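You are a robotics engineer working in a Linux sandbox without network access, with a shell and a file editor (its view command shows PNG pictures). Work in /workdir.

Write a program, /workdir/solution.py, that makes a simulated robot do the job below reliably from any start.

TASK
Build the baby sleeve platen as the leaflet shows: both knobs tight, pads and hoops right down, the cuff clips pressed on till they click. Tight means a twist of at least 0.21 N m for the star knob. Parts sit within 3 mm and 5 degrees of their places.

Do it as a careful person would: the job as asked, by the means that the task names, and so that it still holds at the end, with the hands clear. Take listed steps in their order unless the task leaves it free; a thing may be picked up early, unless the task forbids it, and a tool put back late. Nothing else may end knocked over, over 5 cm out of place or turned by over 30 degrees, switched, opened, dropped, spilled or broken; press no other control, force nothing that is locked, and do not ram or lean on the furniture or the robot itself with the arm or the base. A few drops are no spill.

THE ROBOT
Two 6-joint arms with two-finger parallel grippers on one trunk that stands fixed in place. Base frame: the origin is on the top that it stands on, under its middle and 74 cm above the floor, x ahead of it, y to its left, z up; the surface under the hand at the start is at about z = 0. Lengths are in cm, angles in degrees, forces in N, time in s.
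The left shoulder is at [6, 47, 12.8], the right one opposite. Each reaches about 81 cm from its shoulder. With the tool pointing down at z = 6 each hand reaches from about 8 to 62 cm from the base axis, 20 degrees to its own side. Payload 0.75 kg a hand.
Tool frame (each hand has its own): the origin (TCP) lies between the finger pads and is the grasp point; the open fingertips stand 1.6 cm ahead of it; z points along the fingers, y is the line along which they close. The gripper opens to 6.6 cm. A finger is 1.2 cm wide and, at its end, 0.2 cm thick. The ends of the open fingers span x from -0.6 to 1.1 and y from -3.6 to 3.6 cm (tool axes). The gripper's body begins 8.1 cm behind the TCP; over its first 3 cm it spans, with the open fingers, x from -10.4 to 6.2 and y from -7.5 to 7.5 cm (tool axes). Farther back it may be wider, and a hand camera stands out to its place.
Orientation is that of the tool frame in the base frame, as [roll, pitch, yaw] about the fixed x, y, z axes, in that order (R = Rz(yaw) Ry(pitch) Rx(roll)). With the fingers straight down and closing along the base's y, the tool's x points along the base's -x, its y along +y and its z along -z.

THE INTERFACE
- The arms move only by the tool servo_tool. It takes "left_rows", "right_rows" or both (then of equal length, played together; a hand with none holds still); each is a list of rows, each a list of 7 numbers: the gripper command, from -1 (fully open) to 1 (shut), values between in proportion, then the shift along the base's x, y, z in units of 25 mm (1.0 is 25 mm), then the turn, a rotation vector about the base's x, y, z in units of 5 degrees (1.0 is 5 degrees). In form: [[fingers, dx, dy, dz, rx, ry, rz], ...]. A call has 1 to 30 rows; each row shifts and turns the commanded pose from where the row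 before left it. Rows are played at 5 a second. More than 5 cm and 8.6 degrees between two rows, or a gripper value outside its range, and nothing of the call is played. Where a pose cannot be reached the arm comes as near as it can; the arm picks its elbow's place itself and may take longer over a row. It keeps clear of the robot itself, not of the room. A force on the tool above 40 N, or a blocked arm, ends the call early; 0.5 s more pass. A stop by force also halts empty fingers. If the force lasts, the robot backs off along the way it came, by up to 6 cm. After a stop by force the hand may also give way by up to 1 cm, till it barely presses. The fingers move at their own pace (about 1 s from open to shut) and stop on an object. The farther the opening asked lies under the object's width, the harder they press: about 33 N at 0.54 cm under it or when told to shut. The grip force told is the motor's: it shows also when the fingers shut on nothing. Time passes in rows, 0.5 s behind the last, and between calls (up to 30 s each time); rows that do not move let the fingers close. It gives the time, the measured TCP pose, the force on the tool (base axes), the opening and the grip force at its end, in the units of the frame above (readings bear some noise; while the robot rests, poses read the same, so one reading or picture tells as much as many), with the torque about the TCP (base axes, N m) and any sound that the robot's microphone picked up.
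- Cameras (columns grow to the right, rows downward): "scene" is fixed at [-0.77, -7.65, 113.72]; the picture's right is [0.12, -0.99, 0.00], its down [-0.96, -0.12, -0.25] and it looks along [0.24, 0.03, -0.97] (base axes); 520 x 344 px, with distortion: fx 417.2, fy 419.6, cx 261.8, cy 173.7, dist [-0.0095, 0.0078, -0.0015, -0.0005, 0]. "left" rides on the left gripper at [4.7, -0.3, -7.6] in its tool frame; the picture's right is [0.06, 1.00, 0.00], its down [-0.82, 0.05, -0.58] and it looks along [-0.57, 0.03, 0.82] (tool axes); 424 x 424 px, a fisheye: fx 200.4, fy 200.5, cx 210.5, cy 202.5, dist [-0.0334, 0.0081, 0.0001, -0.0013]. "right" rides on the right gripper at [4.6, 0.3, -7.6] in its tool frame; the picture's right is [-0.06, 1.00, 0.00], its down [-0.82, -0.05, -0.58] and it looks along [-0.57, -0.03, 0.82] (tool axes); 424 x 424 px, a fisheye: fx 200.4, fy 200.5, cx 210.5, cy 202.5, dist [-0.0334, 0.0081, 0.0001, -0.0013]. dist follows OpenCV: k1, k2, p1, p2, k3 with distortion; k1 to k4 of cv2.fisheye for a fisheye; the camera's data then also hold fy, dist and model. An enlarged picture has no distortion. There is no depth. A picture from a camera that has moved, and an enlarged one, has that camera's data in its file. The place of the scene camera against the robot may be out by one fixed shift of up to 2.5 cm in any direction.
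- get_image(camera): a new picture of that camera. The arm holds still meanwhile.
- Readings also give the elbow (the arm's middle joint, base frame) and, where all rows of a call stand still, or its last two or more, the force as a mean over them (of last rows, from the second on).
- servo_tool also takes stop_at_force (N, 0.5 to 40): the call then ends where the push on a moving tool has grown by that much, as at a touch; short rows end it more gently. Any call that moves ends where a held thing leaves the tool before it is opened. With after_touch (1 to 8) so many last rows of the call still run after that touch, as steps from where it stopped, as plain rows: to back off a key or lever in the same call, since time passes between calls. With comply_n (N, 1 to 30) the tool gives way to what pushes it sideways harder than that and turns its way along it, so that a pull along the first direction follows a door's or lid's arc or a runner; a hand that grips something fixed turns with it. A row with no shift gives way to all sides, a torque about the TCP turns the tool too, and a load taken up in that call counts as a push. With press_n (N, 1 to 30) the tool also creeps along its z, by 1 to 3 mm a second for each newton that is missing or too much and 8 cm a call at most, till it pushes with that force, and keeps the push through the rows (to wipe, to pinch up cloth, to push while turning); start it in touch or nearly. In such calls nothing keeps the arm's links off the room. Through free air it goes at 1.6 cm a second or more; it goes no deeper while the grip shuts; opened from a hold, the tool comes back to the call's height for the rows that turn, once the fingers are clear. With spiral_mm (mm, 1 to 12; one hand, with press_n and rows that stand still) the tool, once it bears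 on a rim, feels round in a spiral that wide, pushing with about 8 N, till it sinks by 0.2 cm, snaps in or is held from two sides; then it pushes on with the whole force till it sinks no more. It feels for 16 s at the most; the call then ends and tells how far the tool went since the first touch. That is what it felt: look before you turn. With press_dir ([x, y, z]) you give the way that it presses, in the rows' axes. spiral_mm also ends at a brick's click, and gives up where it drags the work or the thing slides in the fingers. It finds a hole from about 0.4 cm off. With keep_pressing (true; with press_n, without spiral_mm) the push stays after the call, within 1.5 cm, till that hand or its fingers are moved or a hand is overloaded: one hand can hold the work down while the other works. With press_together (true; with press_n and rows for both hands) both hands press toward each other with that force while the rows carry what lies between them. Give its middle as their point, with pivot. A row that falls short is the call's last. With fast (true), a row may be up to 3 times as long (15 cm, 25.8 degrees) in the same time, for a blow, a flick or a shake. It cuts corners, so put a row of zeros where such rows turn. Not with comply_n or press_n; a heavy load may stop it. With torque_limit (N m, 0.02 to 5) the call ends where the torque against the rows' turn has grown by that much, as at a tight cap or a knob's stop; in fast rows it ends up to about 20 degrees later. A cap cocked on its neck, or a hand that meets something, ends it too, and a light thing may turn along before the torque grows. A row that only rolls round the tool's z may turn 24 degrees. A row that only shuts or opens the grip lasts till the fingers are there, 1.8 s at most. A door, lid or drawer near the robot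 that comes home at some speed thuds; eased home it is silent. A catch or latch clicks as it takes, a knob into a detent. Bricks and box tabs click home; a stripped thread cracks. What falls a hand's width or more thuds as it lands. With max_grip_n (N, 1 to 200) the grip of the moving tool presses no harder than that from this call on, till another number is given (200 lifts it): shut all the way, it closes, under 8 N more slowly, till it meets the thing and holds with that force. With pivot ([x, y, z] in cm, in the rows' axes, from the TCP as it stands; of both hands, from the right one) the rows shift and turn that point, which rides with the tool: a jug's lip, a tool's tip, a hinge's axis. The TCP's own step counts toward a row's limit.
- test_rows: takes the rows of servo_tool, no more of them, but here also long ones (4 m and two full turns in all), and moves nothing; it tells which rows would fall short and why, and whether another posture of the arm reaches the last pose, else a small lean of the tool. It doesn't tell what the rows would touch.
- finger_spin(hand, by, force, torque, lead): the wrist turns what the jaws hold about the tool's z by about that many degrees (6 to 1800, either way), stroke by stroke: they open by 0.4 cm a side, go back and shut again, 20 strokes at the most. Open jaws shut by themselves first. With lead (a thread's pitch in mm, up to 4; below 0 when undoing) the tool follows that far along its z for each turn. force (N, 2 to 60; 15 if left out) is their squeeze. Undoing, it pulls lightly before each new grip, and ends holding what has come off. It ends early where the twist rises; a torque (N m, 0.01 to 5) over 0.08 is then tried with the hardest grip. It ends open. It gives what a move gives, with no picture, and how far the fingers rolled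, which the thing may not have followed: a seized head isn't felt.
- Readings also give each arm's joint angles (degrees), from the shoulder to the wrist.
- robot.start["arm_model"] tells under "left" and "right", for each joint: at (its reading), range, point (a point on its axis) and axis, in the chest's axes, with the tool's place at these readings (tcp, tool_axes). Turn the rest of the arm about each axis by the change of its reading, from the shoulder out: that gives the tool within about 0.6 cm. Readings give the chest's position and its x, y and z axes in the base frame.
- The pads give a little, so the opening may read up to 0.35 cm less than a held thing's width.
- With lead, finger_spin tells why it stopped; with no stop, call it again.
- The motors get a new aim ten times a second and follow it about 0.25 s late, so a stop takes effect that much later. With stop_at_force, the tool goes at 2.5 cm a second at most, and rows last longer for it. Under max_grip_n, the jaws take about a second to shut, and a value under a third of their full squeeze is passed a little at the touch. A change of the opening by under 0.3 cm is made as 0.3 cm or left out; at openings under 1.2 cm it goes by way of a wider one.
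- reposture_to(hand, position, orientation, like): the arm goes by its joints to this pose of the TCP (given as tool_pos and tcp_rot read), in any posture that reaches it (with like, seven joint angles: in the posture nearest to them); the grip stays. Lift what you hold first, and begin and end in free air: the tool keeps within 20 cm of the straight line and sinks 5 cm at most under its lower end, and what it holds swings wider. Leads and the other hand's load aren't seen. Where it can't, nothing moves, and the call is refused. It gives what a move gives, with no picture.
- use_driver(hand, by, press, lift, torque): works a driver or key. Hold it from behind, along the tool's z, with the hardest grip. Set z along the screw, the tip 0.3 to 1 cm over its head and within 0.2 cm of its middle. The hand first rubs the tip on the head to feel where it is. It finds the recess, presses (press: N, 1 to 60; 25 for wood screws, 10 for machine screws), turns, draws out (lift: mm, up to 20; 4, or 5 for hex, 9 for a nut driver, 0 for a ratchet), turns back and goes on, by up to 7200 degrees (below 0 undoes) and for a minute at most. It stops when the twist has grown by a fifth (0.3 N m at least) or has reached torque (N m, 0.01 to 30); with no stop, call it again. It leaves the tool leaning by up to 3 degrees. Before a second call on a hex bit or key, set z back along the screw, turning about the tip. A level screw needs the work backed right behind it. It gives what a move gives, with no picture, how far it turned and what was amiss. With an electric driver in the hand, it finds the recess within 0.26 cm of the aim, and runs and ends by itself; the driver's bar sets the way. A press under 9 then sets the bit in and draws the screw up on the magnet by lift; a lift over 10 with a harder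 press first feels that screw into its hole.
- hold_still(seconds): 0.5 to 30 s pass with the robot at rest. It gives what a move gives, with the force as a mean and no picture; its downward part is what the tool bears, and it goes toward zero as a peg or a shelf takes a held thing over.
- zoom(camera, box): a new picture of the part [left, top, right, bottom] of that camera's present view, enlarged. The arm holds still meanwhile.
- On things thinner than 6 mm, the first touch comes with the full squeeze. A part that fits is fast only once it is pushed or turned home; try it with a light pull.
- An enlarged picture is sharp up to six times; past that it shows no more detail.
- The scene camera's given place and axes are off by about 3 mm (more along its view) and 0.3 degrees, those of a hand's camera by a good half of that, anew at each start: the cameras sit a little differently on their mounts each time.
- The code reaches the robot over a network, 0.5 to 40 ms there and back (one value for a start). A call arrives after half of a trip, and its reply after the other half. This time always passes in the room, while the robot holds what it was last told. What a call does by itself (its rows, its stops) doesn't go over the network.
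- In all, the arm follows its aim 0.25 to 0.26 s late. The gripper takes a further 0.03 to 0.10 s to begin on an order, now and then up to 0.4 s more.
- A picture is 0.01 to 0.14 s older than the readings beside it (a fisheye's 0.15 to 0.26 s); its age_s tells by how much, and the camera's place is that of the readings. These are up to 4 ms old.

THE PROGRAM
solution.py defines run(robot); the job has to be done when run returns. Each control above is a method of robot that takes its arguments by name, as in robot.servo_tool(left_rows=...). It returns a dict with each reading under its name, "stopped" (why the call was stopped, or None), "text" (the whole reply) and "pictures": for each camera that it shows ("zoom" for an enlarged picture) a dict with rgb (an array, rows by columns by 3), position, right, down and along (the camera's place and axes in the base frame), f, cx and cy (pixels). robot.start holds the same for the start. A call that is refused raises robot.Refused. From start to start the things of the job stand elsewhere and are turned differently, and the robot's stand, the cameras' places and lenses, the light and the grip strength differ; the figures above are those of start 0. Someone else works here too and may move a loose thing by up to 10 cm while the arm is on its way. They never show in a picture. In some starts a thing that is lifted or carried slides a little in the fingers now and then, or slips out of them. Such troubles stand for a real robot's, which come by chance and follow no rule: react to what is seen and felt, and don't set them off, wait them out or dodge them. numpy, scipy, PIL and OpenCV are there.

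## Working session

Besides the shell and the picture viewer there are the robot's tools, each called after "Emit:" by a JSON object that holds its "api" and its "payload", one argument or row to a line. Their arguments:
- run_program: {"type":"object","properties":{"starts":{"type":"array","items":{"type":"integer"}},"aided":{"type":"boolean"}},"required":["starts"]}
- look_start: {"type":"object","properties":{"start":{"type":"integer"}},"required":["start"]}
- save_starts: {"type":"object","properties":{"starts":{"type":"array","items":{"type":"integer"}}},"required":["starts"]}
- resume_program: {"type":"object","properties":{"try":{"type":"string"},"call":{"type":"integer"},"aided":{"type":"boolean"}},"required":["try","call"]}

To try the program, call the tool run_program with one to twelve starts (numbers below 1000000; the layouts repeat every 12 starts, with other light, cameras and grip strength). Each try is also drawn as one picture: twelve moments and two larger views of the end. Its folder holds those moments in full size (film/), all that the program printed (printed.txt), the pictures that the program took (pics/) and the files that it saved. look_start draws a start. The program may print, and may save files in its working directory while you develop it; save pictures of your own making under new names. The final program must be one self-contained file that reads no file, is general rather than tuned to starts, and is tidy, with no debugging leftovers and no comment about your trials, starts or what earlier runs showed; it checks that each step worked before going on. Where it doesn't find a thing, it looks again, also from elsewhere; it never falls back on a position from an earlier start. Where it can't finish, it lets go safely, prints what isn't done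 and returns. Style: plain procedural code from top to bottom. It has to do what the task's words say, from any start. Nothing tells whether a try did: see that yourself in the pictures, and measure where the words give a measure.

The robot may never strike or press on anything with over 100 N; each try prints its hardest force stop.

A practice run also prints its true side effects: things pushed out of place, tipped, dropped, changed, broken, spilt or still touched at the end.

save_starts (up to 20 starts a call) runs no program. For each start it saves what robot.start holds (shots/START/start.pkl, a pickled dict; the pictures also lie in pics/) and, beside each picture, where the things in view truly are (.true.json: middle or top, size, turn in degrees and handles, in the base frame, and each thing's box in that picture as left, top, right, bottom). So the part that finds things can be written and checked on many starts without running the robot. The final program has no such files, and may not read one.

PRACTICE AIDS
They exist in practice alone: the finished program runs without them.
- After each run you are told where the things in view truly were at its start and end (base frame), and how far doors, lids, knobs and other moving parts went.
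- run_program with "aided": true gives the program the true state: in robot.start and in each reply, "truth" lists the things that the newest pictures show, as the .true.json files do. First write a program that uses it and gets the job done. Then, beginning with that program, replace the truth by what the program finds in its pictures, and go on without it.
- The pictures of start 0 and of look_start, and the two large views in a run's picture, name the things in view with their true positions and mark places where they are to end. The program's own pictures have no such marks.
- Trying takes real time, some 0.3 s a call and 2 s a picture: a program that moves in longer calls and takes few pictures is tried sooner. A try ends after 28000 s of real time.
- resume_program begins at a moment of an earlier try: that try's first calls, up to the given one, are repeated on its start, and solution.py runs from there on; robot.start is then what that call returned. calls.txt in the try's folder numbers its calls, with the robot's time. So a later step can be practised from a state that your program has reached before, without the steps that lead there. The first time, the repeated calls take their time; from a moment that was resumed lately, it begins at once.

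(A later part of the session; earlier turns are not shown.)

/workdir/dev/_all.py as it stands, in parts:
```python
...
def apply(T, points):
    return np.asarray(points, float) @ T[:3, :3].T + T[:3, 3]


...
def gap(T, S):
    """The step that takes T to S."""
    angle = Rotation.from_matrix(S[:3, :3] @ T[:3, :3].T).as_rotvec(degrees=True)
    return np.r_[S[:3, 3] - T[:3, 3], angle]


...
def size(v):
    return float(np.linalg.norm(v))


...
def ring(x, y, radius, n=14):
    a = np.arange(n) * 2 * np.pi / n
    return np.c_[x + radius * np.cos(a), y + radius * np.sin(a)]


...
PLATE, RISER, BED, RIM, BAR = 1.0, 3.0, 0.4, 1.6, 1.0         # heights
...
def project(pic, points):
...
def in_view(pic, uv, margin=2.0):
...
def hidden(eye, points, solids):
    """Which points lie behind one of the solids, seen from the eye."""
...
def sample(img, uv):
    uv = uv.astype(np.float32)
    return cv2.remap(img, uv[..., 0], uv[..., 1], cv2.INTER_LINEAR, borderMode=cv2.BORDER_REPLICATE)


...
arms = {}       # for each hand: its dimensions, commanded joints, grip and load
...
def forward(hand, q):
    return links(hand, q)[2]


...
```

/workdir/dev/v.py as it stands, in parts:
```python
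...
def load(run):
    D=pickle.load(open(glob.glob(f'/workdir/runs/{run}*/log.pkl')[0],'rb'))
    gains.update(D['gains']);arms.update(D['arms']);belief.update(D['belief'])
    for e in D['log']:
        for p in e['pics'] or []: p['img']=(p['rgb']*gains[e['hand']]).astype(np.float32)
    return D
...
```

Emit:
{"api": "run_program", "payload": {
  "starts": [2]
}}

```text
start 2: the program ran to its end; ended at 47 s after 29 calls; force stops 0; side effects: none; picture: runs/026_start2/film.png
truly, at the start (base frame, cm): platen base middle [23.8, -4.0, 3.2], turned -88.0 degrees; bed riser middle [28.8, 20.1, 1.5], turned -87.0 degrees; sleeve bed middle [15.2, 24.6, 0.8], turned 57.0 degrees; bed pad middle [37.2, 1.1, 0.5], turned -92.0 degrees; small hoop middle [46.9, 16.3, 0.7], turned -86.0 degrees; bed riser middle [4.2, -25.4, 1.5], turned -106.0 degrees; sleeve bed middle [22.7, -34.1, 0.8], turned -102.0 degrees; bed pad middle [42.9, -21.4, 0.5], turned -125.0 degrees; small hoop middle [52.2, -38.2, 0.7], turned -166.0 degrees; bridge bar middle [43.8, -2.4, 0.5], turned 4.0 degrees; cuff clip middle [33.2, 39.0, 1.4], turned -116.0 degrees; star knob middle [43.5, 35.5, 1.2], turned 16.0 degrees; cuff clip middle [34.4, -42.0, 0.8], turned 95.0 degrees; star knob middle [40.8, -55.0, 1.2], turned 36.0 degrees; leaflet middle [66.6, -2.6, 13.3], turned -90.0 degrees
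truly, at the end (base frame, cm): platen base middle [23.8, -4.0, 3.2], turned -88.0 degrees; bed riser middle [28.8, 20.1, 1.5], turned -87.0 degrees; sleeve bed middle [15.2, 24.6, 0.8], turned 57.0 degrees; bed pad middle [37.2, 1.1, 0.5], turned -92.0 degrees; small hoop middle [46.9, 16.3, 0.7], turned -86.0 degrees; bed riser middle [4.2, -25.4, 1.5], turned -106.0 degrees; sleeve bed middle [22.7, -34.1, 0.8], turned -102.0 degrees; bed pad middle [42.9, -21.4, 0.5], turned -125.0 degrees; small hoop middle [52.2, -38.2, 0.7], turned -166.0 degrees; bridge bar middle [43.8, -2.4, 0.5], turned 4.0 degrees; cuff clip middle [33.2, 39.0, 1.4], turned -116.0 degrees; star knob middle [43.5, 35.5, 1.2], turned 16.0 degrees; cuff clip middle [34.4, -42.0, 0.8], turned 95.0 degrees; star knob middle [40.8, -55.0, 1.2], turned 36.0 degrees; folded teal shirt middle [37.4, 88.8, 3.9], turned -89.0 degrees; folded teal shirt middle [36.2, 89.7, 6.5], turned -90.0 degrees
[0.21 0.5  0.07 0.28 0.21 0.04] [-0.3, -0.5, 0.3] [0.0, 0.0, 0.02] None
[ 0.1   0.6   0.19  0.3   0.08 -0.09] [0.5, 0.4, 0.3] [-0.01, 0.04, 0.05] None
[ 0.08  0.59  0.15  0.3   0.13 -0.11] [0.1, 0.1, 1.1] [0.02, 0.06, 0.03] None
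[ 0.08  0.55  0.14  0.32  0.28 -0.13] [-0.7, 1.2, 1.4] [0.03, 0.0, 0.04] None
[ 0.08  0.7   0.32  0.32 -0.05 -0.14] [-1.0, -1.1, 5.9] [-0.08, -0.01, -0.01] None
[ 0.08  0.99  0.46  0.33 -0.48 -0.24] [-3.8, -1.6, 15.2] [-0.3, 0.09, -0.14] None
[ 0.07  1.39  0.49  0.35 -0.81 -0.26] [-6.1, -1.9, 18.8] [-0.35, 0.19, -0.13] None
[ 1.84  1.48  0.33  0.65 -0.56 -0.19] [-4.8, -6.9, 18.8] [-0.39, 0.13, -0.19] None
[-1.47  1.54  0.28 -0.43 -0.57  0.32] [-7.2, 3.7, 18.7] [-0.27, 0.08, -0.03] None
[ 0.25  1.53  0.3  -0.   -0.52 -0.24] [-4.7, -1.1, 20.0] [-0.28, 0.21, -0.14] None
[ 0.24  1.87  0.22  0.02 -0.37 -0.27] [-6.1, -1.0, 22.4] [-0.34, 0.24, -0.15] None
[ 0.23  1.29  0.23  0.02 -0.41 -0.28] [-3.2, -1.2, 15.0] [-0.33, 0.2, -0.18] None
[ 0.19  1.57  0.23  0.15 -0.41 -0.31] [-6.4, -0.8, 18.1] [-0.27, 0.07, -0.12] None
[ 0.22  1.64  0.63  0.03 -0.26 -0.2 ] [-3.4, -0.4, 17.5] [-0.28, 0.01, -0.12] None
[ 0.24  1.53 -0.2  -0.01 -0.52 -0.16] [-8.2, -2.5, 17.5] [-0.36, 0.1, -0.2] None
[ 0.2   1.52  0.31  0.13 -0.54 -0.29] [-6.0, -2.1, 17.6] [-0.27, 0.09, -0.15] None
[ 0.63  1.57  0.26  1.08 -0.41 -0.15] [-5.7, -4.3, 20.5] [-0.45, 0.22, -0.01] None
[-0.41  1.53  0.26 -0.55 -0.54 -0.18] [-5.5, 1.8, 17.6] [-0.26, 0.22, -0.25] None
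[-0.09  1.54  0.26  0.66 -0.46 -0.13] [-5.8, -2.3, 18.9] [-0.36, 0.19, -0.03] None
[0.06 1.52 0.35 0.37 0.91 0.21] [2.4, -0.3, 11.4] [-0.18, -0.11, 0.04] None
[ 0.09  1.67  0.07  0.3  -1.65  0.19] [-11.8, -3.0, 24.3] [-0.47, 0.42, -0.1] None
[ 0.08  1.73 -0.01  0.32 -0.04  0.17] [-4.4, -1.4, 18.6] [-0.35, 0.11, 0.04] None
[ 0.14  1.61  0.13  0.28 -0.04  0.76] [-4.2, -1.9, 17.1] [-0.3, 0.11, 0.09] None
[ 0.22  1.68  0.11 -0.08 -0.37 -0.32] [-5.9, -0.4, 19.0] [-0.28, 0.18, -0.23] None
[ 0.16  1.65  0.15  0.14 -0.29  0.57] [-4.5, -1.4, 17.1] [-0.27, 0.14, 0.04] None
[ 0.11 -0.47 -0.77  0.1   0.42  0.46] [-0.7, -0.2, -1.2] [-0.02, -0.02, 0.03] None
```

```bash
cd /workdir; cat > dev/t_k.py <<'EOF'
import sys;sys.path.insert(0,'/workdir/dev')
from sim import *
np.set_printoptions(precision=2)
D,arm=pickle.load(open(glob.glob('runs/026*/log.pkl')[0],'rb'));arms['left']=arm
X=[];Y=[]
for aim,q,F,M,st in D:
    if st: print('stop');break
    T=forward('left',q);J=np.array([gap(T,forward('left',q+e*.01))/.01 for e in np.eye(6)])  # cm/deg, deg/deg
    tau=-(J[:,:3]@F*180/np.pi/100+J[:,3:]@M)
    X.append(aim-q);Y.append(tau)
X=np.array(X);Y=np.array(Y)
for j in range(6):
    k,c=np.polyfit(X[:,j],Y[:,j],1);print(j,'Nm/deg %.2f Nm/rad %.0f off %.2f resid deg %.2f range'%(k,k*57.3,c/k,np.std(Y[:,j]-k*X[:,j]-c)/k),np.ptp(X[:,j]).round(2))
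EOF
python3 dev/t_k.py
```

```text
0 Nm/deg 1.21 Nm/rad 69 off 0.07 resid deg 0.23 range 3.31
1 Nm/deg 3.90 Nm/rad 224 off -0.17 resid deg 0.21 range 2.34
2 Nm/deg 2.27 Nm/rad 130 off 0.47 resid deg 0.35 range 1.4
3 Nm/deg 0.77 Nm/rad 44 off 0.06 resid deg 0.26 range 1.63
4 Nm/deg 1.39 Nm/rad 80 off -0.39 resid deg 0.19 range 2.56
5 Nm/deg 0.24 Nm/rad 13 off -0.23 resid deg 0.31 range 1.08
```

```bash
cd /workdir; sed -n '332,385p' runs/024_start0/printed.txt | grep -v -e surprise -e travel| awk '/\[rec/{printf " #%s", $2; next}{printf "\n%s", $0}' | sed -e 's/  */ /g' | cut -c1-150; echo; sed -n '262,274p;318,350p' runs/024_start1/printed.txt | grep -v -e surprise -e travel| awk '/\[rec/{printf " #%s", $2; next}{printf "\n%s", $0}' | sed -e 's/  */ /g' | cut -c1-150; cat dev/v.py
```

```text
 MARK 9 riser held call 261
 view (array([-1.7, 3.9]), np.float64(0.05))
 orient left [ 0.02 0.04 0.04 0.3 -0. 0.15] 0.69 247 sd [0.03 0.02 0.07 0.19 0.29 0.09] #65
 load riser [-0.1 0.03 0.02 0.21 -0.59 -0.11] 0.94 279 #66 #67
 support [-0.01 -0.01 0. -0.02 -0.04 0.01] 0.79 232 [0.02 0.02 0.06 0.17 0.2 0.08]
 steered [ 0.09 -0.09 0.02] [-0.2 0.3 0.3]
 load riser [-0.1 0.03 0.01 0.15 -0.57 -0.16] 0.94 225 #68 #69
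 support [ 0.07 0.02 0.04 0.05 -0.08 0.03] 0.68 93 [0.03 0.03 0.07 0.17 0.24 0.12]
 steered [ 0.06 -0. 0.02] [ 0.3 -0.6 -0.2]
 lower [-0.06 -0.17 0.59 -0.6 -0.12 0.35] [-0.6, -1.3, 2.6] None
 lower [ 0.05 0.04 -0.2 0.23 0.19 0.28] [-0.1, 0.0, -1.3] None
 load riser [ 0.04 0.01 -0.02 -0.21 -5.9 -0.12] 0.98 249 SLIPPED #70
 state [[0.14, -0.03, 4.97], [0.17, -0.03, 4.37]] [ 0.6 -5.5 0.1]
 view (array([-1.7, 3.9]), np.float64(0.06))
 orient left [-0.04 -0.15 0.16 -0.06 0.61 -0.07] 0.74 274 sd [0.02 0.02 0.04 0.1 0.24 0.06] #71
 load riser [-0. -0. 0.01 0.05 -0.14 0.02] 0.97 262 #72 #73
 support [ 0.02 -0.03 -0.02 0.04 0.05 0.13] 0.78 183 [0.02 0.02 0.05 0.15 0.18 0.11]
 steered [ 0. -0.01 -0. ] [-0.3 0.1 -0.2]
 load riser [ 0. 0. 0. -0.05 -0.12 -0.03] 0.95 241 #74 #75
 support [ 0.05 -0.04 0.05 -0.03 -0.13 -0.07] 0.72 96 [0.03 0.02 0.04 0.16 0.21 0.15]
 steered [ 0.01 0.06 -0.02] [ 0.2 -0. -0. ]
 lower [ 0.06 -0.04 0.17 -0.12 -0.1 0.2 ] [0.4, 0.1, -1.0] None
 lower [ 0.04 0.01 -0.07 -0.12 -0.1 0.2 ] [-0.3, 0.3, -1.1] None
 load riser [ 0.04 -0. -0.02 0.02 -2.07 -0.15] 0.97 246 #76
 state [[0.09, -0.05, 4.73], [0.09, -0.09, 4.53]] [-0.1 -1.9 0.3]
 lower [-0.02 0.07 0.43 0.14 0.19 -0.18] [-0.1, -0.7, -1.9] None
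 lower [ 0. 0.01 0.08 -0.08 0.18 0.07] [0.7, 0.0, -0.9] None
 load riser [ 0.04 0. -0.03 -0.06 -2. -0.19] 0.96 242 #77
 state [[0.01, -0.01, 3.27], [0.01, -0.02, 3.29]] [0.2 0.2 0.1]
 lower [ 0.07 -0.02 2.43 -0.1 -0.01 0.21] [1.1, 0.7, 0.3] None
 lower [-0.03 0.03 1.34 0.23 0.07 0.05] [0.2, 2.0, -1.2] None
 lower [ 0.04 0.02 0.58 0.04 -0.15 0.09] [0.5, 1.8, -0.3] None
 lower [ 0.02 0.04 0.07 -0.13 0.02 0.16] [1.2, 3.2, 8.4] None
 load riser [-0.04 0.01 -0. -0.21 -1.92 -0.26] 0.92 234 #78
 state [[0.1, 0.03, -0.0], [0.1, 0.01, 0.02]] [0.1 0.2 0.2]
 MARK 10 riser on call 314

 #52
 grip vs hold [ 0.07 0.03 -0.07 -0.57 0.49 0.39]
 MARK 7 bed held call 193
 view (array([-1.6, 6.5]), np.float64(0.07))
 orient left [-0.18 0.17 0.03 -0.15 0.04 0.05] 0.63 125 sd [0.04 0.04 0.1 0.28 0.23 0.14] #53
 load bed [ 0.09 0.01 -0.06 -0.26 0.54 0.38] 0.86 409 #54 #55
 support [-0.01 0.01 0.12 -0.07 0.1 0.01] 0.43 112 [0.02 0.02 0.04 0.27 0.24 0.18]
Trying again: can't make out the seat of the bed #67
 support [-0.02 -0.03 0.13 0.09 -0.04 -0.16] 0.78 244 [0.02 0.02 0.02 0.19 0.13 0.1 ]
 steered [-0.05 -0.06 0.05] [-0.3 -0.1 0.2]
 load bed [0.04 0.03 0.12 0.49 0.03 0.07] 0.91 665 #68 #69
 support [-0.02 -0.03 -0.01 -0.19 0.03 0.03] 0.78 40 [0.04 0.04 0.04 0.2 0.16 0.16]
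 steered [ 0.04 -0.11 -0.06] [-0.5 0. -0.2]
 lower [ 0.02 -0. 0.57 -0.47 -0.14 -0.16] [-0.6, 0.1, -2.3] None
 lower [ 0.07 0.09 -0.18 0.21 -0.17 0.06] [0.5, 0.5, -2.2] None
 load bed [ 0.05 0.03 0.12 0.52 -0.26 0.16] 0.9 665 #70
 state [[0.13, 0.01, 1.53], [0.13, 0.02, 1.47]] [ 0. -0.6 -0. ]
 lower [ 0.01 -0.08 0.62 -0.27 0.01 0.22] [-0.1, -0.5, -3.4] None
 lower [-0.07 -0.02 0.06 -0.51 -0.01 0.21] [0.1, 0.3, 3.3] None
 load bed [ 0.08 0.03 0.11 0.42 -1.94 0.29] 0.89 663 SLIPPED #71
 state [[-0.05, 0.03, 0.36], [-0.05, 0.02, 0.21]] [-0.3 -1.4 0.1]
 view (array([-0.7, -8.5]), np.float64(0.1))
 orient left [ 0.08 -0.04 0.06 -0.08 0.18 0.05] 0.83 327 sd [0.02 0.02 0.03 0.09 0.09 0.09] #72
 load bed [ 0. 0. -0. -0.03 -0. -0.03] 0.92 784 #73 #74
 support [ 0.01 -0.05 0.15 0.08 0.04 -0.02] 0.8 252 [0.02 0.02 0.02 0.2 0.16 0.11]
 steered [0.06 0.18 0.05] [0.2 0.2 0.1]
 load bed [-0. -0. 0.01 -0.03 -0.04 0. ] 0.92 663 #75 #76
 support [ 0. 0. -0.01 -0.11 -0.06 -0.02] 0.8 40 [0.04 0.04 0.04 0.21 0.19 0.17]
 steered [0.05 0.02 0.07] [ 0.1 -0.3 -0. ]
# usage: v.py run rec[:pic] ...   -> m.png
import sys,glob,pickle
exec(''.join(open(f).read() for f in sorted(glob.glob('/workdir/src/[0-9]*.py')))+open('/workdir/dev/hook.py').read())
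def load(run):
    D=pickle.load(open(glob.glob(f'/workdir/runs/{run}*/log.pkl')[0],'rb'))
    gains.update(D['gains']);arms.update(D['arms']);belief.update(D['belief'])
    for e in D['log']:
        for p in e['pics'] or []: p['img']=(p['rgb']*gains[e['hand']]).astype(np.float32)
    return D
def sheet(ims,cols,name='/workdir/m.png'):
    H=max(i.shape[0] for i in ims);W=max(i.shape[1] for i in ims);cols=min(cols,len(ims))
    m=np.zeros((H*((len(ims)+cols-1)//cols),W*cols,3),np.uint8)
    for k,i in enumerate(ims): m[k//cols*H:][:i.shape[0],k%cols*W:k%cols*W+i.shape[1]]=i
    cv2.imwrite(name,m)
if __name__=='__main__':
    D=load(sys.argv[1]);ims=[];sc=1.2;cols=3;raw=False
    for a in sys.argv[2:]:
        if a[0]=='s': sc=float(a[1:]);continue
        if a[0]=='c': cols=int(a[1:]);continue
        if a=='raw': raw=not raw;continue
        n,*k=a.split(':');e=D['log'][int(n)]
        for j,p in enumerate(e['pics']):
            if k and str(j) not in k[0]: continue
            im=draw_fit(p,[] if raw else e['fits'],e['blockers'],sc);cv2.putText(im,f"{n}:{j} {e['what']}",(4,14),0,.5,(255,255,255));ims.append(im)
    sheet(ims,cols)
```

```bash
cd /workdir; python3 dev/v.py 024_start1 s1.1 c3 55 
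```

```text
(no output)
```

View /workdir/m.png

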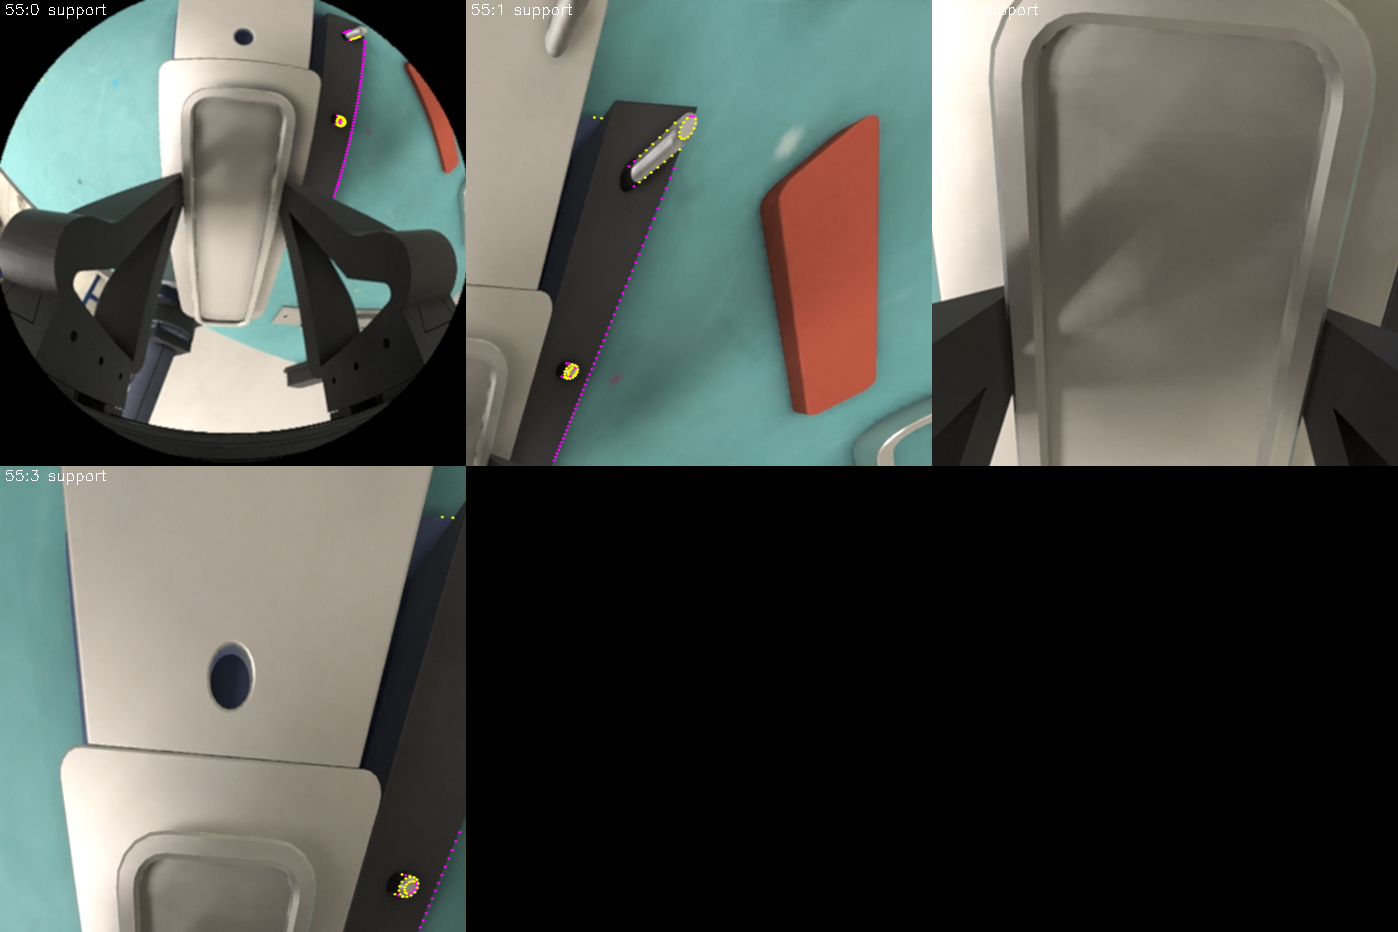

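```bash
cd /workdir; cat > dev/t_holes.py <<'EOF'
import sys;sys.path.insert(0,'/workdir/dev')
from v import *
for run in ('024_start0','024_start1','022','021','020','019','018'):
  try: D=load(run)
  except Exception as e: print(run,e);continue
  for n,e in enumerate(D['log']):
    if e['what']=='measure' and e['fits'][0][0][0][0]=='riser':
        T=e['fits'][0][1];out=[]
        for x in (8.0,1.7,-1.7,-8.0):
            points=apply(T,np.c_[np.vstack([ring(x,0,.18,8),ring(x,0,.75,8)]),np.full(16,RISER)]);c=np.nan
            for pic in e['pics'][::-1]:
                uv=project(pic,points)
                if in_view(pic,uv).all() and not hidden(pic['position'],points,np.concatenate([pic['robot'],e['blockers']])).any():
                    col=sample(pic['img'],uv[None])[0];top=np.median(col[8:],0)
                    c=np.linalg.norm(col[:8]-top,axis=1).mean()/(size(top)+10);break
            out.append(c)
        print(run,n,np.array(out))
EOF
python3 dev/t_holes.py | awk '{printf "%s | ", $0} NR%3==0{print ""}'
```

```text
024_start0 52 [0.72 0.69 0.01  nan] | 024_start0 54 [ nan 0.57  nan  nan] | 024_start0 56 [ nan 0.32  nan  nan] | 
024_start0 59 [0.7  0.69 0.02 0.01] | 024_start0 61 [0.64 0.61 0.02  nan] | 024_start0 63 [0.65 0.59 0.03  nan] | 
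024_start0 83 [0.01 0.01 0.84 0.85] | 024_start0 85 [0.04 0.02 0.86 0.82] | 024_start0 87 [0.02 0.03 0.53 0.24] | 
024_start0 128 [0.01 0.01 0.66 0.62] | 024_start0 130 [0.01 0.02 0.6   nan] | 024_start0 132 [0.02 0.03 0.64  nan] | 
024_start1 11 [0.81 0.72 0.01 0.01] | 024_start1 13 [0.81 0.69 0.02  nan] | 024_start1 15 [0.78 0.77 0.02  nan] | 
024_start1 29 [0.75 0.7  0.01  nan] | 024_start1 31 [0.77 0.69 0.01  nan] | 024_start1 33 [0.78 0.69 0.02  nan] | 
022 17 [0.68 0.71 0.02  nan] | 022 19 [0.75 0.7  0.02  nan] | 022 21 [0.69 0.71 0.01  nan] | 
022 42 [0.76 0.82 0.01 0.02] | 022 44 [0.71 0.85 0.02 0.01] | 022 46 [0.74 0.87 0.07 0.02] | 
021 17 [0.7  0.71 0.01  nan] | 021 19 [0.67 0.7  0.02  nan] | 021 21 [0.62 0.69 0.02  nan] | 
021 35 [0.75 0.82 0.01 0.02] | 021 37 [0.02 0.01 0.01 0.08] | 020 list index out of range | 
019 17 [0.65 0.71 0.01 0.01] | 019 19 [0.74 0.7  0.01  nan] | 019 34 [0.73 0.81 0.01 0.02] | 
019 36 [0.7  0.85 0.02 0.01] | 018 19 [ nan 0.82 0.02  nan] | 018 37 [0.01 0.02 0.02 0.17] | 
```

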